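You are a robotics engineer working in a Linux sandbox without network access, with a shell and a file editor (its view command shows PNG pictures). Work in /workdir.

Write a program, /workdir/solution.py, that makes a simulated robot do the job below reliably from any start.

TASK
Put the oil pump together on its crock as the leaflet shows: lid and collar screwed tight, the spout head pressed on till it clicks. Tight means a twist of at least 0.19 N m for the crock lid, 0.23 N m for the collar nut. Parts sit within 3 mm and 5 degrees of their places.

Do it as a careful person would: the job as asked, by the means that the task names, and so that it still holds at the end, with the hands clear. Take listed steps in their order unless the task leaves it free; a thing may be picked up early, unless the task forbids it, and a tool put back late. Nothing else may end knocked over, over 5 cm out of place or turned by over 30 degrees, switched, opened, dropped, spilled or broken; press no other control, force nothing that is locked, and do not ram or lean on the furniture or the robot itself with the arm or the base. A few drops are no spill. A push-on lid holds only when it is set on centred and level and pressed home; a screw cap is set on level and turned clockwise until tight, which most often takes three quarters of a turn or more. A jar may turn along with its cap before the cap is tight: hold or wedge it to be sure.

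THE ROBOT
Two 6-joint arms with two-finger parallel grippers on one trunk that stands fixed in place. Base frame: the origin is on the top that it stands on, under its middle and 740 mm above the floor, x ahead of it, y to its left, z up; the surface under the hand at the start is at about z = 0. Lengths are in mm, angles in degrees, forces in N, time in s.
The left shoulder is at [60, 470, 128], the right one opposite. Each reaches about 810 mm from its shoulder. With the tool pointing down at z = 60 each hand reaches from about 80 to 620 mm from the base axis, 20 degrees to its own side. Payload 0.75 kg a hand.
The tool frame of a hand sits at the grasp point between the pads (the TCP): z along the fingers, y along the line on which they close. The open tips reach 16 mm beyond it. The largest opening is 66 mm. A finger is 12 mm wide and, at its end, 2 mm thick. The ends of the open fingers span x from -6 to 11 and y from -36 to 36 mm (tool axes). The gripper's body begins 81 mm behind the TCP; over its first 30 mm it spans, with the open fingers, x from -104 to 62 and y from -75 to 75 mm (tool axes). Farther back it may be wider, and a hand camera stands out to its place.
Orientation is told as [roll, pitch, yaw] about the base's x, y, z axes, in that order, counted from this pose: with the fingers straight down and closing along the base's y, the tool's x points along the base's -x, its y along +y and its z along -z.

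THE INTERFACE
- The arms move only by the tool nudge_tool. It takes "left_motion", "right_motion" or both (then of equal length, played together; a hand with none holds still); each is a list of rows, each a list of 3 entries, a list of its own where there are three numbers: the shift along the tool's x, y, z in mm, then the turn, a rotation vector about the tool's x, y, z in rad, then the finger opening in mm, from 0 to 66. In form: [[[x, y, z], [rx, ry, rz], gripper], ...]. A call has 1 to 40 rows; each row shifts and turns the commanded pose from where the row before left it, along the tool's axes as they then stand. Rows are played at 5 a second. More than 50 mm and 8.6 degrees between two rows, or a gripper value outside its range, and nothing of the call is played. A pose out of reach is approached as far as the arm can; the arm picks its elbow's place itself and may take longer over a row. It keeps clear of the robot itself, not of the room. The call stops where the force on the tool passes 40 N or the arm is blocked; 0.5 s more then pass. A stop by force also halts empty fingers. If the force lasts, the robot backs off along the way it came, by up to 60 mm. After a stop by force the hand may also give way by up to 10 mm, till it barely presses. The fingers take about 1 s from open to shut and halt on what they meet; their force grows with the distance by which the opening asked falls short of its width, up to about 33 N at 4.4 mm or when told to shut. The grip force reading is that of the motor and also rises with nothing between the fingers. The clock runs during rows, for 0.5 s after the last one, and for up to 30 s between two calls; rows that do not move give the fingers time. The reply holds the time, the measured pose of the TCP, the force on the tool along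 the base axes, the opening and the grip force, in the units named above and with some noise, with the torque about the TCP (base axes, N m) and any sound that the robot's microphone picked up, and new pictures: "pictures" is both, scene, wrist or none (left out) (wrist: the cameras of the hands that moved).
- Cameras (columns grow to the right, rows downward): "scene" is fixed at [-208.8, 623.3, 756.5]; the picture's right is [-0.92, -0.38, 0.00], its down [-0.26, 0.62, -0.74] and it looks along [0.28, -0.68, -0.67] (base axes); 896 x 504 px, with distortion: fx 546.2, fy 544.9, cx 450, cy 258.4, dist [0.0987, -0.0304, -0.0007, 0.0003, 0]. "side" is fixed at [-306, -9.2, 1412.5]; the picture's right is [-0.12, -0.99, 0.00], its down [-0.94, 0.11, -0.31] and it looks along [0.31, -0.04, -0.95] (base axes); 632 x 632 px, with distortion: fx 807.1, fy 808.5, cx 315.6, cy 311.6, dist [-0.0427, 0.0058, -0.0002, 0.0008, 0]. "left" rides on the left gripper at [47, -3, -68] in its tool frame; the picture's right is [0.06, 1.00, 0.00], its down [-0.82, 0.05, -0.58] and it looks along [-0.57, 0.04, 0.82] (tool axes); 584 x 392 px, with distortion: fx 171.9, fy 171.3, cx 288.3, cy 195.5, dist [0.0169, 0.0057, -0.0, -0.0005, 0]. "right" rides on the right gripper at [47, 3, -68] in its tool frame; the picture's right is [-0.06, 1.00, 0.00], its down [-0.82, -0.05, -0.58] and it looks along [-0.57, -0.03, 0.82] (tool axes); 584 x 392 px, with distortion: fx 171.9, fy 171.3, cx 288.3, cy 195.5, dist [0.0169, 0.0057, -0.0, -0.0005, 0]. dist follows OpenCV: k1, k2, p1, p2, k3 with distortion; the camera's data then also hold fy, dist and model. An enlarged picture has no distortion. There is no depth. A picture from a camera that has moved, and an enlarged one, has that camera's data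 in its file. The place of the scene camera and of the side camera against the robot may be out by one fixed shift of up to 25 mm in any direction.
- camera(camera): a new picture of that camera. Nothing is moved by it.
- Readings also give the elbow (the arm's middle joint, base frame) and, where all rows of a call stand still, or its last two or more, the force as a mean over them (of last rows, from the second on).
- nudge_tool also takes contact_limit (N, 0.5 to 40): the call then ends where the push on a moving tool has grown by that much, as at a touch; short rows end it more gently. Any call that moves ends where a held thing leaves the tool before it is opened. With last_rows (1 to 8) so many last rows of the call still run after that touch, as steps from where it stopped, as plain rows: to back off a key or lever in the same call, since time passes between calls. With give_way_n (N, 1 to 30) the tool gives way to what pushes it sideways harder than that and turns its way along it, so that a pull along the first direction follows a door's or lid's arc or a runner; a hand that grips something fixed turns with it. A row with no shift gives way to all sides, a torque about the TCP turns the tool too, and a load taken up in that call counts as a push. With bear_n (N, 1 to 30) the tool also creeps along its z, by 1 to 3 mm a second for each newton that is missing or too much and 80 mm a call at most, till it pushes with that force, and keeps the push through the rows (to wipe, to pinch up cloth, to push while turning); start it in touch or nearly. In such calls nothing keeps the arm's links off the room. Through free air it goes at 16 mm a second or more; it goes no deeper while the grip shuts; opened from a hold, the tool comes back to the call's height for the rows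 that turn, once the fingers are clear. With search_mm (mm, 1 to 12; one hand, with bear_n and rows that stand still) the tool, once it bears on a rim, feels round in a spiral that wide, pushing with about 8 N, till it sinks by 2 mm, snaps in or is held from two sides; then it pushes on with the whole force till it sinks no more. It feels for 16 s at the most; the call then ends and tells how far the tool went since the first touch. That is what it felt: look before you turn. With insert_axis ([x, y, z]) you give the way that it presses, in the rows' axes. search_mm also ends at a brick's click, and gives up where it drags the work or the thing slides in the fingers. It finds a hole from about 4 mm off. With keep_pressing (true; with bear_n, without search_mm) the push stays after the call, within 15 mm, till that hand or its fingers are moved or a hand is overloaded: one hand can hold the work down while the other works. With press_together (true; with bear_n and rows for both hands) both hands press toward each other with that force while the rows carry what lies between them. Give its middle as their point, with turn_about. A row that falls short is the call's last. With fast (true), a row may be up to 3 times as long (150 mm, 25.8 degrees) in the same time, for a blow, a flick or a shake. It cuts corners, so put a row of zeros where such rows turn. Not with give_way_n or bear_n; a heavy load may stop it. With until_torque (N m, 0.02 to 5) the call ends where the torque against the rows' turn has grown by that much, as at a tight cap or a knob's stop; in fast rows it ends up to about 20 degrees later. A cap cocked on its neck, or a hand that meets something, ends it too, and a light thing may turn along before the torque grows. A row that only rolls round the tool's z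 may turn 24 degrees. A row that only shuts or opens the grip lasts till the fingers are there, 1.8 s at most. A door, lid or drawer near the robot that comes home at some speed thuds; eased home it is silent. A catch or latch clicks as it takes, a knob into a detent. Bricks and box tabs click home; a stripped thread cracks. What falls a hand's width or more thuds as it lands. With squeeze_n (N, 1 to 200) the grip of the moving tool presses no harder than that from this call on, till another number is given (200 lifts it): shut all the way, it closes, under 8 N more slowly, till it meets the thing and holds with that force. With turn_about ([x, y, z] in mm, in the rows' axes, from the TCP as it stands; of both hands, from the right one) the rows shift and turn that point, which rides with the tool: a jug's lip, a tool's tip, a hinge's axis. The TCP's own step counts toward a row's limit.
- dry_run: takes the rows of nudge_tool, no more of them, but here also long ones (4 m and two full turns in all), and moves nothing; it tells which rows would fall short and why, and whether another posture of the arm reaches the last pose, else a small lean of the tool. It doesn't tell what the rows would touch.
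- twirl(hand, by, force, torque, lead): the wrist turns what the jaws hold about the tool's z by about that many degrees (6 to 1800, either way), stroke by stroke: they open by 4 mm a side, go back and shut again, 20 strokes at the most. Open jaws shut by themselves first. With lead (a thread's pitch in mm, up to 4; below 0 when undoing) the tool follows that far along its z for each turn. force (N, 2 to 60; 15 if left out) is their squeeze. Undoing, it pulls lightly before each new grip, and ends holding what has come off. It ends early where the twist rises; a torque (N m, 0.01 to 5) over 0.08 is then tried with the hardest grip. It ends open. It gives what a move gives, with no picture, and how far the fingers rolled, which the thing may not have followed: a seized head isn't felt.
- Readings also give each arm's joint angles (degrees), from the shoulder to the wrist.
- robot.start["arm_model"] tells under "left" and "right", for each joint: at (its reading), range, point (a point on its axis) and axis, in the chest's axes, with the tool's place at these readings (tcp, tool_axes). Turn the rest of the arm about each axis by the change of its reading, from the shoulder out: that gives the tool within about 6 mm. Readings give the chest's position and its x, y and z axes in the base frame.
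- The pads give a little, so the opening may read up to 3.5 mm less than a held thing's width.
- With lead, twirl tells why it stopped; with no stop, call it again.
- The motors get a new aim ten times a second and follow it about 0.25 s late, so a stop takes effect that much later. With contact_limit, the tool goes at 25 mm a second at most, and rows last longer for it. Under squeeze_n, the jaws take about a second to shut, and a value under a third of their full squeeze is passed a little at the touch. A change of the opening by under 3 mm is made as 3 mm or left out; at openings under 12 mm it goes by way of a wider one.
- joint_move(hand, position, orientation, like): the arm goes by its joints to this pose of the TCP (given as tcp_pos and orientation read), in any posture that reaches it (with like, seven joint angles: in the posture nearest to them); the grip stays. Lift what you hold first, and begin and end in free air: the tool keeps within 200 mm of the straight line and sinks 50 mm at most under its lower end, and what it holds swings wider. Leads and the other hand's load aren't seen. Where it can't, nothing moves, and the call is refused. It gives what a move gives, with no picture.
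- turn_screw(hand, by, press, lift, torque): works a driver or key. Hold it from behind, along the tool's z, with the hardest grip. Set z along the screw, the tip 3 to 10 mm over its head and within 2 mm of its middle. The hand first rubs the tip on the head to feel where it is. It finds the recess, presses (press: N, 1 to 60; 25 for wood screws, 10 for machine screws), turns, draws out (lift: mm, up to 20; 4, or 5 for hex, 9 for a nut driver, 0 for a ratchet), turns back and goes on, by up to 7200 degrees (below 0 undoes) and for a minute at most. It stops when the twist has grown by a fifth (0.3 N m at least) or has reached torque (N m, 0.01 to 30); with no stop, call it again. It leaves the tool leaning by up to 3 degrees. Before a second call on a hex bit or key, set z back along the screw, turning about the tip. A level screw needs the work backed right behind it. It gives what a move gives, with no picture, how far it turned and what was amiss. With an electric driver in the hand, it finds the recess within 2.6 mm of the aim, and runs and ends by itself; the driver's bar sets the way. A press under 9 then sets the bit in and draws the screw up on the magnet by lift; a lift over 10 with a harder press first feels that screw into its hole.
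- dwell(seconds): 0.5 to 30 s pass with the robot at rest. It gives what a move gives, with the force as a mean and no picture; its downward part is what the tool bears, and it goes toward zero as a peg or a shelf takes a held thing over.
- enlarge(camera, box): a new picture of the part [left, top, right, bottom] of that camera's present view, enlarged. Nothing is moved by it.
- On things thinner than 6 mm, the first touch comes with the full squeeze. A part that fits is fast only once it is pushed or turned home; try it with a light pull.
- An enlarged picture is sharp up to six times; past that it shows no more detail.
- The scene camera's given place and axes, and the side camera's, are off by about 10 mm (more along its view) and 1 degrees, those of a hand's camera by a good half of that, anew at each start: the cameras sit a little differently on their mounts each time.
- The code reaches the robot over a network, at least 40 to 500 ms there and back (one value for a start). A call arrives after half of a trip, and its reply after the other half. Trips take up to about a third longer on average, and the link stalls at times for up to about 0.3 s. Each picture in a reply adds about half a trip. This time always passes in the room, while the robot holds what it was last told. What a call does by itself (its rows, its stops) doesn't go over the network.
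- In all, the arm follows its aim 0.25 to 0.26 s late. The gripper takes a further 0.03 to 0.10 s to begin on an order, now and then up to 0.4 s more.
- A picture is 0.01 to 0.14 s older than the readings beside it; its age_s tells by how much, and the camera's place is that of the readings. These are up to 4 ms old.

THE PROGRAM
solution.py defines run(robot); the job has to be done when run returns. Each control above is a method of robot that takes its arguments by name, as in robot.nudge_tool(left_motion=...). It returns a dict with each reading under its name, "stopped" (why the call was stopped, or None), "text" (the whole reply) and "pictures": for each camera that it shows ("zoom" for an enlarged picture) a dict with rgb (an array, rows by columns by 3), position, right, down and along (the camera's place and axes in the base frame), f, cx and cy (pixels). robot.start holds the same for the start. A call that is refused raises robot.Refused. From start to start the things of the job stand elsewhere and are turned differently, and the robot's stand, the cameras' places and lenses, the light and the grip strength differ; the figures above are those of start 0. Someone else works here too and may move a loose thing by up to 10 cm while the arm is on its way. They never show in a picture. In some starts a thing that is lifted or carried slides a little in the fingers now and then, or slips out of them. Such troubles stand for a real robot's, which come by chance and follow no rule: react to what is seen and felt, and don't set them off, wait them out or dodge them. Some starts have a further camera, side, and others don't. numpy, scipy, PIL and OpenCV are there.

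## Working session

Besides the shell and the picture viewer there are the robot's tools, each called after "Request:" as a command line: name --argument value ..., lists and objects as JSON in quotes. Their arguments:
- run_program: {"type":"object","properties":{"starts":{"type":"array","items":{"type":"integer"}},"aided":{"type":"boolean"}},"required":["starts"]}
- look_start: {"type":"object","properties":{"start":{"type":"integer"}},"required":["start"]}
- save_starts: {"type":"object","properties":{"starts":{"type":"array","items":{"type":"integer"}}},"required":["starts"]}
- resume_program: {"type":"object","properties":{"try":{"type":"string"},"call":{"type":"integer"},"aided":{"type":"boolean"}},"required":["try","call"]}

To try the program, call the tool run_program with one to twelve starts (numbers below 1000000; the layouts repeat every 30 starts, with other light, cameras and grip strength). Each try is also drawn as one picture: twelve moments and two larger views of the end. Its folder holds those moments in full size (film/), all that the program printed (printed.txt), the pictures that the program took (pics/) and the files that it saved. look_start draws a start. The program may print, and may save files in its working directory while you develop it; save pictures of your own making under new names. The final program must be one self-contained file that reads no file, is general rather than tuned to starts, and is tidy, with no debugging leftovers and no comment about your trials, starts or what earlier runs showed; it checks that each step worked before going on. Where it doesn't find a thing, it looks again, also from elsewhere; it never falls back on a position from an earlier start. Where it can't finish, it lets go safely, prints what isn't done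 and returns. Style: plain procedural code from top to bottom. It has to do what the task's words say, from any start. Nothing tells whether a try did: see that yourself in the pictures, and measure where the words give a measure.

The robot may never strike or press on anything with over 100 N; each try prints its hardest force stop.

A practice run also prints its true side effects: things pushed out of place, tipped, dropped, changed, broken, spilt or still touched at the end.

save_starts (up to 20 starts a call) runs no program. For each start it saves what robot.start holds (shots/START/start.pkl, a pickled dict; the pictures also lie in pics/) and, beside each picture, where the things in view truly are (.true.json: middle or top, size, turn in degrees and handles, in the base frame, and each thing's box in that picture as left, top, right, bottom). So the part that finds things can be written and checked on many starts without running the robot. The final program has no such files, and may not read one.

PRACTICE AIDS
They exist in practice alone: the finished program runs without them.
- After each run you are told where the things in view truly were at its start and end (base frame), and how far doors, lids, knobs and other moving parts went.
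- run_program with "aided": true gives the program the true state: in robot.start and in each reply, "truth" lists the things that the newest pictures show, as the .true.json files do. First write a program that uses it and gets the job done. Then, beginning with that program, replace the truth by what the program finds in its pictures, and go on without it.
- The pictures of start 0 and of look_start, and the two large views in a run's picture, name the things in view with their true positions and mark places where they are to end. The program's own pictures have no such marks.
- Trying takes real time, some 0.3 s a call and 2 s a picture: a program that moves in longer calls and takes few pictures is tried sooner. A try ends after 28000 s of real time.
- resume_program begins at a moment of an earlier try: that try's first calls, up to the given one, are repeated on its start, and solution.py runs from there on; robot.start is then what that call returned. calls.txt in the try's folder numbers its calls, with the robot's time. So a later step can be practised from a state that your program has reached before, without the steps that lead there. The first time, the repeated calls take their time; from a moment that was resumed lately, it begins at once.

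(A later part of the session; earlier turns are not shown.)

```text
truly, at the end (base frame, mm): pump barrel middle [177.0, -407.0, 17.0], turned -128.0 degrees; valve ball middle [139.0, -188.0, 17.0], turned -82.0 degrees; pump spring middle [694.0, -297.0, 12.0], turned 172.0 degrees; piston rod middle [199.0, -207.0, 17.0], turned 168.0 degrees; crock lid middle [225.0, 186.0, 31.0], turned -170.0 degrees; collar nut middle [123.0, 261.0, 19.0], turned 75.0 degrees; spout head middle [77.0, 182.0, 25.0], turned -96.0 degrees; green drying board middle [186.0, -235.0, 15.0], turned -93.0 degrees; blue drying board middle [167.0, 220.0, 4.0], turned -90.0 degrees; stoneware crock middle [187.0, -20.0, 54.0], turned -90.0 degrees; oil pump leaflet middle [439.0, 55.0, 133.0], turned -98.0 degrees; napkin middle [362.0, -571.0, 16.0], its own corners [[402.0, -603.0, 1.0], [350.0, -662.0, 16.0], [258.0, -541.0, 1.0], [460.0, -445.0, 1.0]], 34% lying open
-- collar dropped [48.0, 139.0, 19.0] tilt 180 call 63
collar held: est [124.7 258.9  88.6] tilt 90 true [120.0, 260.0, 88.0] 91 call 138
-- spout dropped [15.0, 307.0, 18.0] tilt 20 call 183
spout held: est [ 30.1 277.8  76.7] tilt 20 true [12.0, 306.0, 71.0] 20 call 216
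-- rod dropped [207.0, -205.0, 17.0] tilt 94 call 261
Mishap: the rod has moved.
Mishap: something is in the way of the fingers at the rod.
rod held: est [ 199.2 -214.3   72.6] tilt 99 true [198.0, -212.0, 71.0] 94 call 329
Mishap: there is no room to set the rod down.
Mishap: something is in the way of the fingers at the rod.
rod held: est [ 208.9 -222.1   71.7] tilt 106 true [202.0, -210.0, 70.0] 94 call 400
Mishap: there is no room to set the rod down.
rod held: est [ 213.9 -220.7   72. ] tilt 107 true [207.0, -208.0, 71.0] 94 call 457
Mishap: there is no room to set the rod down.
FAILED rod
-- spring dropped [694.0, -297.0, 12.0] tilt 90 call 511
Mishap: the spring is nowhere to be seen.
Mishap: the spring is nowhere to be seen.
Mishap: the spring is nowhere to be seen.
Mishap: the spring is nowhere to be seen.
Mishap: the spring is nowhere to be seen.
Mishap: the spring is nowhere to be seen.
FAILED spring
-- barrel dropped [110.0, -214.0, 25.0] tilt 87 call 951
barrel held: est [ 110.2 -216.8   79.4] tilt 88 true [111.0, -213.0, 78.0] 88 call 983

start 125: the program ran to its end; ended at 1790 s after 1398 calls; force stops 0; side effects: pump barrel is still touched; picture: runs/038_start125/film.png
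truly, at the start (base frame, mm): pump barrel middle [27.0, -328.0, 68.0], turned 167.0 degrees; valve ball middle [15.0, -154.0, 9.0], turned 102.0 degrees; pump spring middle [237.0, -151.0, 26.0], turned 72.0 degrees; piston rod middle [79.0, -298.0, 56.0], turned -92.0 degrees; crock lid middle [177.0, 220.0, 31.0], turned -90.0 degrees; collar nut middle [218.0, 107.0, 17.0], turned 53.0 degrees; spout head middle [5.0, 273.0, 25.0], turned -113.0 degrees; oil pump leaflet middle [378.0, 11.0, 133.0], turned -90.0 degrees; stoneware crock middle [137.0, -20.0, 54.0], turned -90.0 degrees; green drying board middle [130.0, -260.0, 15.0], turned -92.0 degrees; blue drying board middle [117.0, 220.0, 4.0], turned -90.0 degrees
truly, at the end (base frame, mm): pump barrel middle [80.0, -351.0, 18.0], turned 83.0 degrees; valve ball middle [15.0, -147.0, 9.0], turned 123.0 degrees; pump spring middle [220.0, -167.0, 20.0], turned 59.0 degrees; piston rod middle [153.0, -259.0, 17.0], turned -21.0 degrees; crock lid middle [181.0, 212.0, 31.0], turned -89.0 degrees; collar nut middle [56.0, 166.0, 33.0], turned -58.0 degrees; spout head middle [38.0, 238.0, 25.0], turned -37.0 degrees; green drying board middle [149.0, -240.0, 15.0], turned -92.0 degrees; blue drying board middle [120.0, 209.0, 4.0], turned -89.0 degrees; napkin middle [312.0, -571.0, 16.0], its own corners [[353.0, -603.0, 1.0], [301.0, -662.0, 16.0], [208.0, -541.0, 1.0], [410.0, -445.0, 1.0]], 34% lying open; stoneware crock middle [137.0, -20.0, 54.0], turned -90.0 degrees; oil pump leaflet middle [378.0, 11.0, 133.0], turned -90.0 degrees
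 to set the collar down.
collar held: est [ 61.5 180.1  90.4] tilt 91 true [53.0, 181.0, 88.0] 90 call 299
Mishap: there is no room to set the collar down.
collar held: est [ 54.6 186.7  90.3] tilt 92 true [47.0, 188.0, 88.0] 90 call 352
Mishap: there is no room to set the collar down.
collar held: est [ 60.8 175.6  89.3] tilt 91 true [52.0, 177.0, 87.0] 90 call 406
Mishap: there is no room to set the collar down.
FAILED collar
-- spout dropped [-73.0, 173.0, 17.0] tilt 180 call 457
spout held: est [ 57.1 250.9  83.7] tilt 79 true [48.0, 243.0, 111.0] 78 call 542
Mishap: there is no room to set the spout down.
spout held: est [ 53.5 246.3  84. ] tilt 78 true [47.0, 239.0, 111.0] 78 call 595
Mishap: there is no room to set the spout down.
spout held: est [ 59.  230.1  84.2] tilt 80 true [58.0, 206.0, 97.0] 79 call 653
-- rod dropped [112.0, -296.0, 17.0] tilt 94 call 698
rod held: est [ 116.3 -294.8   71.7] tilt 95 true [112.0, -295.0, 72.0] 95 call 776
Mishap: there is no room to set the rod down.
rod held: est [ 116.  -292.2   70.5] tilt 94 true [111.0, -293.0, 70.0] 94 call 878
Mishap: there is no room to set the rod down.
rod held: est [ 119.8 -284.7   70.8] tilt 94 true [115.0, -286.0, 71.0] 94 call 981
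Mishap: there is no room to set the rod down.
rod held: est [ 116.1 -286.    70.8] tilt 94 true [111.0, -287.0, 70.0] 94 call 1033
Mishap: there is no room to set the rod down.
rod held: est [ 117.  -284.2   71.2] tilt 94 true [112.0, -285.0, 70.0] 94 call 1085
Mishap: there is no room to set the rod down.
Mishap: something is in the way of the fingers at the rod.
FAILED rod
-- spring dropped [198.0, -195.0, 29.0] tilt 90 call 1156
Mishap: the spring is no longer where it was.
Mishap: the spring is no longer where it was.
Mishap: the spring is no longer where it was.
spring held: est [ 205.6 -197.9   77.7] tilt 101 true [197.0, -194.0, 84.0] 91 call 1234
Mishap: there is no room to set the spring down.
Mishap: something is in the way of the fingers at the spring.
spring held: est [ 215.3 -181.6   79.2] tilt 107 true [205.0, -177.0, 81.0] 68 call 1312
Mishap: there is no room to set the spring down.
FAILED spring
-- barrel dropped [80.0, -351.0, 18.0] tilt 88 call 1372
Mishap: there is no room to grasp the barrel.
Mishap: there is no room to grasp the barrel.
Mishap: there is no room to grasp the barrel.
Mishap: there is no room to grasp the barrel.
Mishap: there is no room to grasp the barrel.
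Mishap: there is no room to grasp the barrel.
FAILED barrel

start 127: the program ran to its end; ended at 1586 s after 1165 calls; force stops 0; side effects: pump barrel on the floor; picture: runs/038_start127/film.png
truly, at the start (base frame, mm): pump barrel middle [16.0, -235.0, 60.0], turned -55.0 degrees; valve ball middle [274.0, -203.0, 17.0], turned 100.0 degrees; pump spring middle [115.0, -166.0, 34.0], turned 117.0 degrees; piston rod middle [117.0, -290.0, 56.0], turned -90.0 degrees; crock lid middle [227.0, 220.0, 31.0], turned -90.0 degrees; collar nut middle [266.0, 129.0, 19.0], turned 86.0 degrees; spout head middle [98.0, 245.0, 25.0], turned 25.0 degrees; oil pump leaflet middle [439.0, -57.0, 133.0], turned -98.0 degrees; stoneware crock middle [187.0, -20.0, 54.0], turned -90.0 degrees; blue drying board middle [167.0, 220.0, 4.0], turned -90.0 degrees; green drying board middle [167.0, -250.0, 15.0], turned -90.0 degrees
truly, at the end (base frame, mm): pump barrel middle [-383.0, -180.0, -722.0], turned 92.0 degrees; valve ball middle [271.0, -203.0, 17.0], turned 100.0 degrees; pump spring middle [181.0, -208.0, 34.0], turned 127.0 degrees; piston rod middle [143.0, -282.0, 17.0], turned 24.0 degrees; crock lid middle [229.0, 219.0, 31.0], turned -90.0 degrees; collar nut middle [141.0, 358.0, 26.0], turned 91.0 degrees; spout head middle [116.0, 208.0, 25.0], turned 161.0 degrees; green drying board middle [162.0, -252.0, 15.0], turned -89.0 degrees; blue drying board middle [167.0, 219.0, 4.0], turned -90.0 degrees; stoneware crock middle [187.0, -20.0, 54.0], turned -90.0 degrees; oil pump leaflet middle [439.0, -57.0, 133.0], turned -98.0 degrees; napkin middle [362.0, -571.0, 16.0], its own corners [[402.0, -603.0, 1.0], [350.0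, -662.0, 16.0], [258.0, -541.0, 1.0], [460.0, -445.0, 1.0]], 34% lying open
-- collar dropped [249.0, 49.0, 11.0] tilt 180 call 63
Mishap: the collar is no longer where it was.
Mishap: something is in the way of the fingers at the collar.
collar held: est [143.  245.9  87.4] tilt 91 true [139.0, 248.0, 87.0] 90 call 225
Mishap: there is no room to set the collar down.
Mishap: the collar slipped out of the fingers.
collar held: est [135.1 239.8  88.2] tilt 91 true [132.0, 242.0, 88.0] 90 call 299
Mishap: there is no room to set the collar down.
Mishap: the collar slipped out of the fingers.
FAILED collar
-- spout dropped [216.0, 284.0, 29.0] tilt 78 call 377
Mishap: the spout has moved.
spout held: est [109.5 175.2  79.1] tilt 1 true [125.0, 200.0, 79.0] 0 call 511
-- rod dropped [145.0, -283.0, 17.0] tilt 94 call 557
Mishap: there is no room to grasp the rod.
Mishap: there is no room to grasp the rod.
Mishap: there is no room to grasp the rod.
Mishap: there is no room to grasp the rod.
Mishap: there is no room to grasp the rod.
Mishap: there is no room to grasp the rod.
FAILED rod
-- spring dropped [134.0, -189.0, 20.0] tilt 90 call 607
spring held: est [ 129.2 -189.9   72.7] tilt 90 true [133.0, -190.0, 73.0] 90 call 639
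Mishap: there is no room to set the spring down.
Mishap: the spring slipped out of the fingers.
spring held: est [ 196.  -115.9   67.4] tilt 92 true [200.0, -115.0, 67.0] 90 call 728
-- barrel dropped [-383.0, -180.0, -722.0] tilt 88 call 773
Mishap: the barrel is nowhere to be seen.
Mishap: the barrel is nowhere to be seen.
Mishap: the barrel is nowhere to be seen.
Mishap: the barrel is nowhere to be seen.
Mishap: the barrel is nowhere to be seen.
Mishap: the barrel is nowhere to be seen.
FAILED barrel

start 128: the program ran to its end; ended at 1542 s after 1207 calls; force stops 0; side effects: none; picture: runs/038_start128/film.png
truly, at the start (base frame, mm): pump barrel middle [41.0, -262.0, 68.0], turned -77.0 degrees; valve ball middle [295.0, -166.0, 9.0], turned 56.0 degrees; pump spring middle [64.0, -170.0, 34.0], turned 14.0 degrees; piston rod middle [102.0, -279.0, 56.0], turned -76.0 degrees; crock lid middle [71.0, 154.0, 31.0], turned 17.0 degrees; collar nut middle [218.0, 97.0, 11.0], turned 64.0 degrees; spout head middle [108.0, 321.0, 25.0], turned -126.0 degrees; oil pump leaflet middle [423.0, -46.0, 133.0], turned -90.0 degrees; stoneware crock middle [187.0, -20.0, 54.0], turned -90.0 degrees; blue drying board middle [120.0, 217.0, 4.0], turned -81.0 degrees; green drying board middle [141.0, -228.0, 15.0], turned -76.0 degrees
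truly, at the end (base frame, mm): pump barrel middle [11.0, -259.0, 23.0], turned 134.0 degrees; valve ball middle [295.0, -166.0, 9.0], turned 56.0 degrees; pump spring middle [179.0, -215.0, 19.0], turned 99.0 degrees; piston rod middle [148.0, -281.0, 17.0], turned -153.0 degrees; crock lid middle [71.0, 153.0, 31.0], turned 17.0 degrees; collar nut middle [179.0, 216.0, 19.0], turned 86.0 degrees; spout head middle [122.0, 284.0, 25.0], turned 160.0 degrees; green drying board middle [139.0, -239.0, 15.0], turned -77.0 degrees; blue drying board middle [121.0, 216.0, 4.0], turned -81.0 degrees; napkin middle [362.0, -571.0, 16.0], its own corners [[403.0, -603.0, 1.0], [351.0, -662.0, 16.0], [258.0, -541.0, 1.0], [460.0, -445.0, 1.0]], 34% lying open; stoneware crock middle [187.0, -20.0, 54.0], turned -90.0 degrees; oil pump leaflet middle [423.0, -46.0, 133.0], turned -90.0 degrees
0, 144.0, 19.0] tilt 0 call 63
collar held: est [170.3 140.8  74.8] tilt 1 true [176.0, 143.0, 73.0] 0 call 95
Mishap: the collar slipped out of the fingers.
collar held: est [170.2 214.1  87.9] tilt 91 true [177.0, 217.0, 86.0] 90 call 178
-- spout dropped [89.0, 344.0, 17.0] tilt 180 call 224
spout held: est [109.8 253.1  72.4] tilt 18 true [118.0, 284.0, 64.0] 18 call 339
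-- rod dropped [141.0, -286.0, 17.0] tilt 95 call 384
rod held: est [ 135.7 -281.    70.8] tilt 95 true [141.0, -287.0, 70.0] 94 call 418
Mishap: there is no room to set the rod down.
rod held: est [ 135.6 -279.4   72.9] tilt 94 true [140.0, -285.0, 71.0] 94 call 472
Mishap: there is no room to set the rod down.
rod held: est [ 136.5 -277.4   72.5] tilt 94 true [141.0, -283.0, 71.0] 94 call 526
Mishap: there is no room to set the rod down.
rod held: est [ 133.3 -278.3   69.9] tilt 97 true [139.0, -285.0, 71.0] 94 call 581
Mishap: there is no room to set the rod down.
rod held: est [ 133.4 -277.    67.8] tilt 96 true [139.0, -283.0, 68.0] 94 call 633
Mishap: there is no room to set the rod down.
rod held: est [ 133.2 -277.6   71.7] tilt 97 true [140.0, -284.0, 69.0] 89 call 686
Mishap: there is no room to set the rod down.
FAILED rod
-- spring dropped [170.0, -87.0, 12.0] tilt 90 call 737
spring held: est [ 194.5 -208.    73.6] tilt 90 true [197.0, -213.0, 74.0] 90 call 811
Mishap: there is no room to set the spring down.
spring held: est [ 191.9 -205.3   72.8] tilt 88 true [195.0, -211.0, 73.0] 90 call 864
Mishap: there is no room to set the spring down.
spring held: est [ 189.6 -203.6   74.4] tilt 89 true [193.0, -209.0, 75.0] 89 call 916
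Mishap: there is no room to set the spring down.
spring held: est [ 185.8 -215.2   72.2] tilt 89 true [189.0, -220.0, 73.0] 90 call 967
Mishap: there is no room to set the spring down.
spring held: est [ 183.2 -206.8   73.5] tilt 90 true [187.0, -212.0, 73.0] 90 call 1022
Mishap: there is no room to set the spring down.
spring held: est [ 180.6 -210.8   71.2] tilt 89 true [183.0, -216.0, 72.0] 90 call 1074
Mishap: there is no room to set the spring down.
FAILED spring
-- barrel dropped [99.0, -286.0, 35.0] tilt 90 call 1134
Mishap: the right hand did not get where it was sent (None).
Mishap: the right hand did not get where it was sent (None).
Mishap: the right hand did not get where it was sent (None).
Mishap: the right hand did not get where it was sent (None).
barrel held: est [  92.9 -281.7   89.2] tilt 90 true [100.0, -287.0, 89.0] 90 call 1187

start 130: the program ran to its end; ended at 1691 s after 989 calls; force stops 0; side effects: pump head on the floor; picture: runs/038_start130/film.png
truly, at the start (base frame, mm): pump barrel middle [72.0, -252.0, 68.0], turned 87.0 degrees; valve ball middle [64.0, -151.0, 9.0], turned -53.0 degrees; pump spring middle [134.0, -184.0, 34.0], turned 83.0 degrees; piston rod middle [116.0, -304.0, 56.0], turned -90.0 degrees; crock lid middle [227.0, 219.0, 31.0], turned -93.0 degrees; collar nut middle [127.0, 114.0, 17.0], turned -99.0 degrees; spout head middle [76.0, 257.0, 25.0], turned -59.0 degrees; oil pump leaflet middle [439.0, 36.0, 133.0], turned -86.0 degrees; stoneware crock middle [187.0, -20.0, 54.0], turned -90.0 degrees; green drying board middle [166.0, -264.0, 15.0], turned -90.0 degrees; blue drying board middle [167.0, 222.0, 4.0], turned -93.0 degrees
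truly, at the end (base frame, mm): pump barrel middle [109.0, -256.0, 68.0], turned 135.0 degrees; valve ball middle [64.0, -151.0, 9.0], turned -53.0 degrees; pump spring middle [170.0, -306.0, 34.0], turned -178.0 degrees; piston rod middle [213.0, -217.0, 17.0], turned 16.0 degrees; crock lid middle [227.0, 219.0, 31.0], turned -93.0 degrees; collar nut middle [107.0, 188.0, 19.0], turned 77.0 degrees; spout head middle [211.0, 479.0, -723.0], turned 42.0 degrees; green drying board middle [176.0, -255.0, 15.0], turned -90.0 degrees; blue drying board middle [167.0, 222.0, 4.0], turned -93.0 degrees; stoneware crock middle [187.0, -20.0, 54.0], turned -90.0 degrees; napkin middle [362.0, -571.0, 16.0], its own corners [[402.0, -603.0, 1.0], [350.0, -662.0, 16.0], [258.0, -541.0, 1.0], [460.0, -445.0, 1.0]], 34% lying open; oil pump leaflet middle [439.0, 36.0, 133.0], turned -86.0 degrees
-- collar dropped [105.0, 201.0, 19.0] tilt 180 call 63
collar held: est [109.1 177.5  90.8] tilt 90 true [105.0, 179.0, 88.0] 90 call 139
-- spout dropped [211.0, 479.0, -723.0] tilt 180 call 184
Mishap: the spout is nowhere to be seen.
Mishap: the spout is nowhere to be seen.
Mishap: the spout is nowhere to be seen.
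Mishap: the spout is nowhere to be seen.
Mishap: the spout is nowhere to be seen.
Mishap: the spout is nowhere to be seen.
FAILED spout
-- rod dropped [203.0, -219.0, 17.0] tilt 94 call 607
Mishap: something is in the way of the fingers at the rod.
rod held: est [ 205.1 -220.4   72.1] tilt 95 true [202.0, -220.0, 71.0] 94 call 659
Mishap: there is no room to set the rod down.
Mishap: something is in the way of the fingers at the rod.
rod held: est [ 207.4 -222.5   73.6] tilt 99 true [202.0, -219.0, 71.0] 94 call 725
Mishap: there is no room to set the rod down.
Mishap: the rod is no longer where it was.
rod held: est [ 217.6 -215.5   72.1] tilt 96 true [214.0, -215.0, 71.0] 94 call 794
Mishap: there is no room to set the rod down.
FAILED rod
-- spring dropped [146.0, -199.0, 20.0] tilt 90 call 848
spring held: est [ 144.2 -197.1   73.3] tilt 92 true [145.0, -198.0, 73.0] 90 call 883
-- barrel dropped [120.0, -248.0, 26.0] tilt 88 call 935
barrel held: est [ 124.3 -248.9   81.1] tilt 88 true [121.0, -249.0, 79.0] 88 call 969

start 131: the program ran to its end; ended at 1499 s after 1031 calls; force stops 0; side effects: none; picture: runs/038_start131/film.png
truly, at the start (base frame, mm): pump barrel middle [192.0, -258.0, 68.0], turned -168.0 degrees; valve ball middle [266.0, -203.0, 17.0], turned 84.0 degrees; pump spring middle [141.0, -202.0, 34.0], turned -82.0 degrees; piston rod middle [103.0, -294.0, 56.0], turned -89.0 degrees; crock lid middle [236.0, 153.0, 31.0], turned -20.0 degrees; collar nut middle [58.0, 136.0, 19.0], turned 64.0 degrees; spout head middle [181.0, 288.0, 25.0], turned -155.0 degrees; oil pump leaflet middle [435.0, 68.0, 133.0], turned -88.0 degrees; stoneware crock middle [187.0, -20.0, 54.0], turned -90.0 degrees; green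 drying board middle [152.0, -253.0, 15.0], turned -89.0 degrees; blue drying board middle [168.0, 215.0, 4.0], turned -86.0 degrees
truly, at the end (base frame, mm): pump barrel middle [214.0, -252.0, 68.0], turned 124.0 degrees; valve ball middle [266.0, -200.0, 17.0], turned 91.0 degrees; pump spring middle [123.0, -200.0, 20.0], turned 52.0 degrees; piston rod middle [142.0, -354.0, 14.0], turned 100.0 degrees; crock lid middle [236.0, 152.0, 31.0], turned -20.0 degrees; collar nut middle [111.0, 201.0, 19.0], turned 21.0 degrees; spout head middle [208.0, 238.0, 25.0], turned 60.0 degrees; green drying board middle [157.0, -251.0, 15.0], turned -87.0 degrees; blue drying board middle [169.0, 214.0, 4.0], turned -86.0 degrees; oil pump leaflet middle [435.0, 68.0, 133.0], turned -88.0 degrees; stoneware crock middle [187.0, -20.0, 54.0], turned -90.0 degrees; napkin middle [362.0, -571.0, 16.0], its own corners [[403.0, -603.0, 1.0], [351.0, -662.0, 16.0], [258.0, -541.0, 1.0], [460.0, -445.0, 1.0]], 34% lying open
-- collar dropped [-13.0, 222.0, 11.0] tilt 180 call 63
collar held: est [112.6 206.6  90.2] tilt 91 true [107.0, 205.0, 86.0] 90 call 141
Mishap: there is no room to set the collar down.
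collar held: est [110.1 210.9  90.2] tilt 91 true [106.0, 209.0, 87.0] 91 call 193
-- spout dropped [199.0, 366.0, 15.0] tilt 78 call 239
spout held: est [182.5 255.3  80.4] tilt 1 true [178.0, 223.0, 78.0] 0 call 313
-- rod dropped [99.0, -263.0, 17.0] tilt 94 call 357
rod held: est [ 106.1 -263.8   73.6] tilt 94 true [100.0, -263.0, 72.0] 94 call 392
Mishap: there is no room to set the rod down.
rod held: est [ 106.3 -260.4   64.6] tilt 90 true [100.0, -260.0, 63.0] 90 call 443
Mishap: the rod slipped out of the fingers.
Mishap: there is no room to grasp the rod.
Mishap: something is in the way of the fingers at the rod.
Mishap: there is no room to grasp the rod.
Mishap: something is in the way of the fingers at the rod.
FAILED rod
-- spring dropped [130.0, -212.0, 20.0] tilt 90 call 706
spring held: est [ 138.4 -215.1   74. ] tilt 90 true [130.0, -212.0, 74.0] 90 call 738
Mishap: there is no room to set the spring down.
Mishap: the spring slipped out of the fingers.
Mishap: the spring is no longer where it was.
spring held: est [ 133.9 -218.3   73.5] tilt 88 true [123.0, -213.0, 76.0] 87 call 825
Mishap: there is no room to set the spring down.
spring held: est [ 126.  -197.9   73.4] tilt 92 true [121.0, -199.0, 73.0] 90 call 876
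Mishap: there is no room to set the spring down.
spring held: est [ 125.6 -198.5   74.7] tilt 92 true [121.0, -199.0, 74.0] 89 call 928
Mishap: there is no room to set the spring down.
FAILED spring
-- barrel dropped [141.0, -294.0, 25.0] tilt 88 call 978
barrel held: est [ 147.3 -294.3   81.5] tilt 88 true [141.0, -293.0, 80.0] 88 call 1011

start 133: the program ran to its end; ended at 1893 s after 1418 calls; force stops 0; side effects: pump barrel on the floor; picture: runs/038_start133/film.png
truly, at the start (base frame, mm): pump barrel middle [14.0, -246.0, 60.0], turned 82.0 degrees; valve ball middle [98.0, -168.0, 17.0], turned -136.0 degrees; pump spring middle [249.0, -182.0, 34.0], turned -36.0 degrees; piston rod middle [117.0, -290.0, 56.0], turned -90.0 degrees; crock lid middle [227.0, 220.0, 31.0], turned -90.0 degrees; collar nut middle [268.0, 108.0, 17.0], turned -64.0 degrees; spout head middle [127.0, 320.0, 25.0], turned -93.0 degrees; oil pump leaflet middle [422.0, 4.0, 133.0], turned -88.0 degrees; stoneware crock middle [187.0, -20.0, 54.0], turned -90.0 degrees; blue drying board middle [167.0, 220.0, 4.0], turned -90.0 degrees; green drying board middle [167.0, -250.0, 15.0], turned -90.0 degrees
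truly, at the end (base frame, mm): pump barrel middle [-128.0, -338.0, -722.0], turned 75.0 degrees; valve ball middle [94.0, -173.0, 17.0], turned -136.0 degrees; pump spring middle [184.0, -211.0, 34.0], turned 67.0 degrees; piston rod middle [132.0, -262.0, 17.0], turned -144.0 degrees; crock lid middle [227.0, 221.0, 31.0], turned -90.0 degrees; collar nut middle [313.0, -103.0, 26.0], turned 115.0 degrees; spout head middle [123.0, 282.0, 25.0], turned 139.0 degrees; green drying board middle [163.0, -255.0, 15.0], turned -90.0 degrees; blue drying board middle [167.0, 220.0, 4.0], turned -90.0 degrees; stoneware crock middle [187.0, -20.0, 54.0], turned -90.0 degrees; napkin middle [362.0, -571.0, 16.0], its own corners [[402.0, -603.0, 1.0], [350.0, -662.0, 16.0], [258.0, -541.0, 1.0], [460.0, -445.0, 1.0]], 34% lying open; oil pump leaflet middle [422.0, 4.0, 133.0], turned -88.0 degrees
-- collar dropped [313.0, -103.0, 26.0] tilt 90 call 63
Mishap: the collar is nowhere to be seen.
Mishap: the collar is nowhere to be seen.
Mishap: the collar is nowhere to be seen.
Mishap: the collar is nowhere to be seen.
Mishap: the collar is nowhere to be seen.
Mishap: the collar is nowhere to be seen.
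FAILED collar
-- spout dropped [275.0, 305.0, 25.0] tilt 0 call 486
spout held: est [251.2 301.2  80.2] tilt 0 true [276.0, 305.0, 77.0] 0 call 519
-- rod dropped [121.0, -254.0, 17.0] tilt 94 call 565
rod held: est [ 128.8 -253.9   67.4] tilt 114 true [121.0, -253.0, 70.0] 94 call 598
Mishap: there is no room to set the rod down.
rod held: est [ 124.8 -257.6   66.4] tilt 112 true [118.0, -257.0, 71.0] 94 call 654
Mishap: there is no room to set the rod down.
rod held: est [ 127.7 -257.8   65.8] tilt 111 true [120.0, -256.0, 72.0] 94 call 708
Mishap: there is no room to set the rod down.
rod held: est [ 128.6 -261.    64.8] tilt 113 true [121.0, -259.0, 71.0] 94 call 764
Mishap: there is no room to set the rod down.
rod held: est [ 127.3 -262.    70.3] tilt 97 true [121.0, -262.0, 71.0] 94 call 826
Mishap: there is no room to set the rod down.
rod held: est [ 127.4 -266.5   63.8] tilt 111 true [120.0, -264.0, 70.0] 94 call 879
Mishap: there is no room to set the rod down.
FAILED rod
-- spring dropped [227.0, -240.0, 26.0] tilt 75 call 930
Mishap: the spring has moved.
spring held: est [ 181.8 -211.2   74.7] tilt 90 true [179.0, -211.0, 74.0] 90 call 973
-- barrel dropped [-128.0, -338.0, -722.0] tilt 88 call 1021
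Mishap: the barrel is nowhere to be seen.
Mishap: the barrel is nowhere to be seen.
Mishap: the barrel is nowhere to be seen.
Mishap: the barrel is nowhere to be seen.
Mishap: the barrel is nowhere to be seen.
Mishap: the barrel is nowhere to be seen.
FAILED barrel

start 136: the program ran to its end; ended at 1420 s after 1115 calls; force stops 0; side effects: none; picture: runs/038_start136/film.png
truly, at the start (base frame, mm): pump barrel middle [29.0, -265.0, 60.0], turned -122.0 degrees; valve ball middle [83.0, -194.0, 17.0], turned -30.0 degrees; pump spring middle [232.0, -205.0, 34.0], turned -90.0 degrees; piston rod middle [117.0, -290.0, 56.0], turned -90.0 degrees; crock lid middle [224.0, 181.0, 31.0], turned -147.0 degrees; collar nut middle [28.0, 219.0, 17.0], turned -100.0 degrees; spout head middle [245.0, 348.0, 18.0], turned 144.0 degrees; oil pump leaflet middle [430.0, 46.0, 133.0], turned -86.0 degrees; stoneware crock middle [187.0, -20.0, 54.0], turned -90.0 degrees; blue drying board middle [167.0, 220.0, 4.0], turned -90.0 degrees; green drying board middle [167.0, -250.0, 15.0], turned -90.0 degrees
truly, at the end (base frame, mm): pump barrel middle [85.0, -249.0, 25.0], turned -162.0 degrees; valve ball middle [96.0, -193.0, 17.0], turned -34.0 degrees; pump spring middle [210.0, -257.0, 27.0], turned -71.0 degrees; piston rod middle [191.0, -241.0, 17.0], turned 143.0 degrees; crock lid middle [224.0, 181.0, 31.0], turned -147.0 degrees; collar nut middle [108.0, 261.0, 19.0], turned -85.0 degrees; spout head middle [129.0, 200.0, 25.0], turned 131.0 degrees; green drying board middle [183.0, -248.0, 15.0], turned -91.0 degrees; blue drying board middle [167.0, 220.0, 4.0], turned -90.0 degrees; stoneware crock middle [187.0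, -20.0, 54.0], turned -90.0 degrees; napkin middle [362.0, -571.0, 16.0], its own corners [[403.0, -603.0, 1.0], [351.0, -662.0, 16.0], [258.0, -541.0, 1.0], [460.0, -445.0, 1.0]], 34% lying open; oil pump leaflet middle [430.0, 46.0, 133.0], turned -86.0 degrees
ped [-45.0, 194.0, 11.0] tilt 180 call 63
collar held: est [108.9 260.9  88.3] tilt 91 true [107.0, 261.0, 86.0] 90 call 143
-- spout dropped [167.0, 371.0, 17.0] tilt 0 call 187
Mishap: the left hand did not get where it was sent (None).
spout held: est [172.8 340.   72.6] tilt 18 true [168.0, 369.0, 64.0] 18 call 225
-- rod dropped [189.0, -257.0, 17.0] tilt 94 call 270
Mishap: the fingers did not close on the rod.
Mishap: the rod is no longer where it was.
rod held: est [ 188.  -259.    73.1] tilt 95 true [190.0, -256.0, 73.0] 94 call 334
Mishap: there is no room to set the rod down.
Mishap: the fingers did not close on the rod.
rod held: est [ 188.3 -260.9   71.6] tilt 95 true [191.0, -258.0, 71.0] 94 call 422
Mishap: there is no room to set the rod down.
rod held: est [ 187.4 -256.1   71.1] tilt 95 true [190.0, -253.0, 70.0] 94 call 479
Mishap: there is no room to set the rod down.
FAILED rod
-- spring dropped [202.0, -252.0, 28.0] tilt 70 call 529
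Mishap: the spring is no longer where it was.
spring held: est [ 197.  -248.9   74.5] tilt 94 true [203.0, -251.0, 81.0] 70 call 577
Mishap: there is no room to set the spring down.
spring held: est [ 196.7 -254.1   72.9] tilt 89 true [201.0, -256.0, 80.0] 71 call 630
Mishap: there is no room to set the spring down.
spring held: est [ 196.3 -257.1   72.3] tilt 91 true [203.0, -258.0, 79.0] 71 call 682
Mishap: there is no room to set the spring down.
spring held: est [ 201.3 -258.    72.3] tilt 89 true [208.0, -258.0, 80.0] 72 call 735
Mishap: there is no room to set the spring down.
Mishap: the spring is no longer where it was.
FAILED spring
-- barrel dropped [80.0, -262.0, 26.0] tilt 88 call 795
barrel held: est [  77.5 -263.8   80. ] tilt 87 true [80.0, -262.0, 80.0] 88 call 828
Mishap: there is no room to set the barrel down.
barrel held: est [  87.4 -258.6   79.3] tilt 87 true [90.0, -257.0, 79.0] 87 call 879
Mishap: there is no room to set the barrel down.
barrel held: est [  86.1 -258.4   80.7] tilt 87 true [89.0, -257.0, 81.0] 88 call 930
Mishap: there is no room to set the barrel down.
barrel held: est [  86.4 -256.9   80.4] tilt 87 true [89.0, -255.0, 80.0] 87 call 984
Mishap: there is no room to set the barrel down.
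barrel held: est [  84.3 -254.    78.2] tilt 87 true [87.0, -253.0, 78.0] 87 call 1039
Mishap: there is no room to set the barrel down.
barrel held: est [  82.9 -251.    80. ] tilt 87 true [85.0, -249.0, 80.0] 88 call 1090
Mishap: there is no room to set the barrel down.
FAILED barrel

start 138: the program ran to its end; ended at 1288 s after 976 calls; force stops 0; side effects: none; picture: runs/038_start138/film.png
truly, at the start (base frame, mm): pump barrel middle [83.0, -306.0, 68.0], turned -156.0 degrees; valve ball middle [46.0, -153.0, 9.0], turned -114.0 degrees; pump spring middle [183.0, -203.0, 34.0], turned 114.0 degrees; piston rod middle [134.0, -297.0, 56.0], turned -87.0 degrees; crock lid middle [227.0, 220.0, 31.0], turned -90.0 degrees; collar nut middle [39.0, 167.0, 19.0], turned -107.0 degrees; spout head middle [231.0, 314.0, 25.0], turned -85.0 degrees; oil pump leaflet middle [441.0, -30.0, 133.0], turned -90.0 degrees; stoneware crock middle [187.0, -20.0, 54.0], turned -90.0 degrees; green drying board middle [181.0, -254.0, 15.0], turned -87.0 degrees; blue drying board middle [167.0, 220.0, 4.0], turned -90.0 degrees
truly, at the end (base frame, mm): pump barrel middle [121.0, -249.0, 68.0], turned 26.0 degrees; valve ball middle [46.0, -153.0, 9.0], turned -114.0 degrees; pump spring middle [200.0, -219.0, 20.0], turned 132.0 degrees; piston rod middle [191.0, -315.0, 14.0], turned -162.0 degrees; crock lid middle [227.0, 220.0, 31.0], turned -90.0 degrees; collar nut middle [109.0, 263.0, 19.0], turned 55.0 degrees; spout head middle [144.0, 202.0, 30.0], turned 130.0 degrees; green drying board middle [185.0, -251.0, 15.0], turned -86.0 degrees; blue drying board middle [167.0, 220.0, 4.0], turned -90.0 degrees; stoneware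 crock middle [187.0, -20.0, 54.0], turned -90.0 degrees; napkin middle [362.0, -571.0, 16.0], its own corners [[402.0, -603.0, 1.0], [350.0, -662.0, 16.0], [258.0, -541.0, 1.0], [460.0, -445.0, 1.0]], 34% lying open; oil pump leaflet middle [441.0, -30.0, 133.0], turned -90.0 degrees
-- collar dropped [-1.0, 165.0, 11.0] tilt 180 call 65
collar held: est [ 96.8 270.   88.5] tilt 91 true [102.0, 269.0, 87.0] 91 call 142
-- spout dropped [169.0, 362.0, 15.0] tilt 79 call 190
spout held: est [121.7 182.4  82.7] tilt 5 true [146.0, 203.0, 83.0] 6 call 265
-- rod dropped [191.0, -315.0, 14.0] tilt 90 call 309
rod held: est [ 190.7 -314.7   74.4] tilt 104 true [191.0, -315.0, 68.0] 90 call 344
Mishap: there is no room to set the rod down.
rod held: est [ 190.9 -314.7   68.2] tilt 94 true [191.0, -315.0, 68.0] 90 call 399
Mishap: there is no room to set the rod down.
Mishap: there is no room to grasp the rod.
Mishap: something is in the way of the fingers at the rod.
rod held: est [ 188.5 -315.1   66.8] tilt 94 true [189.0, -315.0, 67.0] 90 call 474
Mishap: there is no room to set the rod down.
rod held: est [ 189.6 -314.2   67.7] tilt 94 true [190.0, -314.0, 67.0] 90 call 529
Mishap: there is no room to set the rod down.
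FAILED rod
-- spring dropped [182.0, -239.0, 20.0] tilt 90 call 583
spring held: est [ 182.3 -241.2   74. ] tilt 91 true [182.0, -238.0, 74.0] 91 call 615
Mishap: there is no room to set the spring down.
spring held: est [ 181.6 -233.8   73.5] tilt 90 true [181.0, -235.0, 73.0] 90 call 667
Mishap: there is no room to set the spring down.
spring held: est [ 180.5 -238.8   74.6] tilt 91 true [180.0, -235.0, 74.0] 90 call 721
Mishap: there is no room to set the spring down.
spring held: est [ 180.  -232.1   72.9] tilt 89 true [180.0, -233.0, 73.0] 90 call 774
Mishap: there is no room to set the spring down.
Mishap: the spring slipped out of the fingers.
spring held: est [ 202.7 -214.1   74.3] tilt 90 true [199.0, -216.0, 74.0] 90 call 815
Mishap: there is no room to set the spring down.
FAILED spring
-- barrel dropped [33.0, -318.0, 22.0] tilt 83 call 864
barrel held: est [  32.4 -318.4   73.8] tilt 111 true [34.0, -318.0, 77.0] 114 call 899
Mishap: there is no room to set the barrel down.
barrel held: est [  39.9 -309.7   76.5] tilt 84 true [40.0, -310.0, 75.0] 84 call 957
```

```bash
cd /workdir; for r in 038_start121 038_start128 038_start136; do echo == $r; grep -B6 "EXC Mishap('the .* hand did not get" runs/$r/trace.txt | grep -v "(fit)\|score" | cut -c1-330 | head -24; done; grep -h "out of reach" runs/03[5-7]*/trace.txt | cut -c1-250
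```

```text
== 038_start121
== 038_start128
[1131]   grip 66 -> 66.0 0.0
[1133]    !! None right hand out of reach, approached as far as the arm can: row 7 (row 7: joint 5 at its end (1 is at the shoulder); short by 9.0 mm and 0.0 degrees)
[1133]   lift_off 60 from 152.5 by 43.5
[1134] KEPT w_barrel_1134
[1134] ===== barrel
[1135]    !! None right hand out of reach, approached as far as the arm can: row 1 (row 1: joint 5 at its end (1 is at the shoulder); short by 13.0 mm and 0.0 degrees)
[1135]   EXC Mishap('the right hand did not get where it was sent (None)')
--
[1138]    !! None right hand out of reach, approached as far as the arm can: row 1 (row 1: joint 5 at its end (1 is at the shoulder); short by 7.0 mm and 0.0 degrees)
[1139]    !! None right hand out of reach, approached as far as the arm can: row 1 (row 1: joint 5 at its end (1 is at the shoulder); short by 9.0 mm and 0.0 degrees)
[1139]   lift_off 35 from 196.9 by 2.5
[1139] KEPT w_barrel_1139
[1139] ===== barrel
[1140]    !! None right hand out of reach, approached as far as the arm can: row 1 (row 1: joint 5 at its end (1 is at the shoulder); short by 10.0 mm and 0.0 degrees)
[1140]   EXC Mishap('the right hand did not get where it was sent (None)')
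--
[1143]    !! None right hand out of reach, approached as far as the arm can: row 1 (row 1: joint 5 at its end (1 is at the shoulder); short by 7.0 mm and 0.0 degrees)
[1144]    !! None right hand out of reach, approached as far as the arm can: row 1 (row 1: joint 5 at its end (1 is at the shoulder); short by 9.0 mm and 0.0 degrees)
[1144]   lift_off 35 from 200.3 by 1.6
[1144] KEPT w_barrel_1144
[1144] ===== barrel
[1145]    !! None right hand out of reach, approached as far as the arm can: row 1 (row 1: joint 5 at its end (1 is at the shoulder); short by 7.0 mm and 0.0 degrees)
[1145]   EXC Mishap('the right hand did not get where it was sent (None)')
--
== 038_start136
[184]    !! None heard: thud
[184]   grip 66 -> 66.0 0.1
[186]   lift_off 60 from 150.9 by 50.8
[187] KEPT w_spout_187
[187] ===== spout
[188]    !! None left hand out of reach, approached as far as the arm can: row 1 (row 1: joint 5 at its end (1 is at the shoulder); short by 4.0 mm and 0.0 degrees)
[188]   EXC Mishap('the left hand did not get where it was sent (None)')
[622]    !! None left hand out of reach, approached as far as the arm can: row 11 (row 11: joint 5 at its end (1 is at the shoulder); short by 11.0 mm and 1.0 degrees)
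[602]    !! None left hand out of reach, approached as far as the arm can: row 11 (row 11: joint 5 at its end (1 is at the shoulder); short by 10.0 mm and 1.0 degrees)
```

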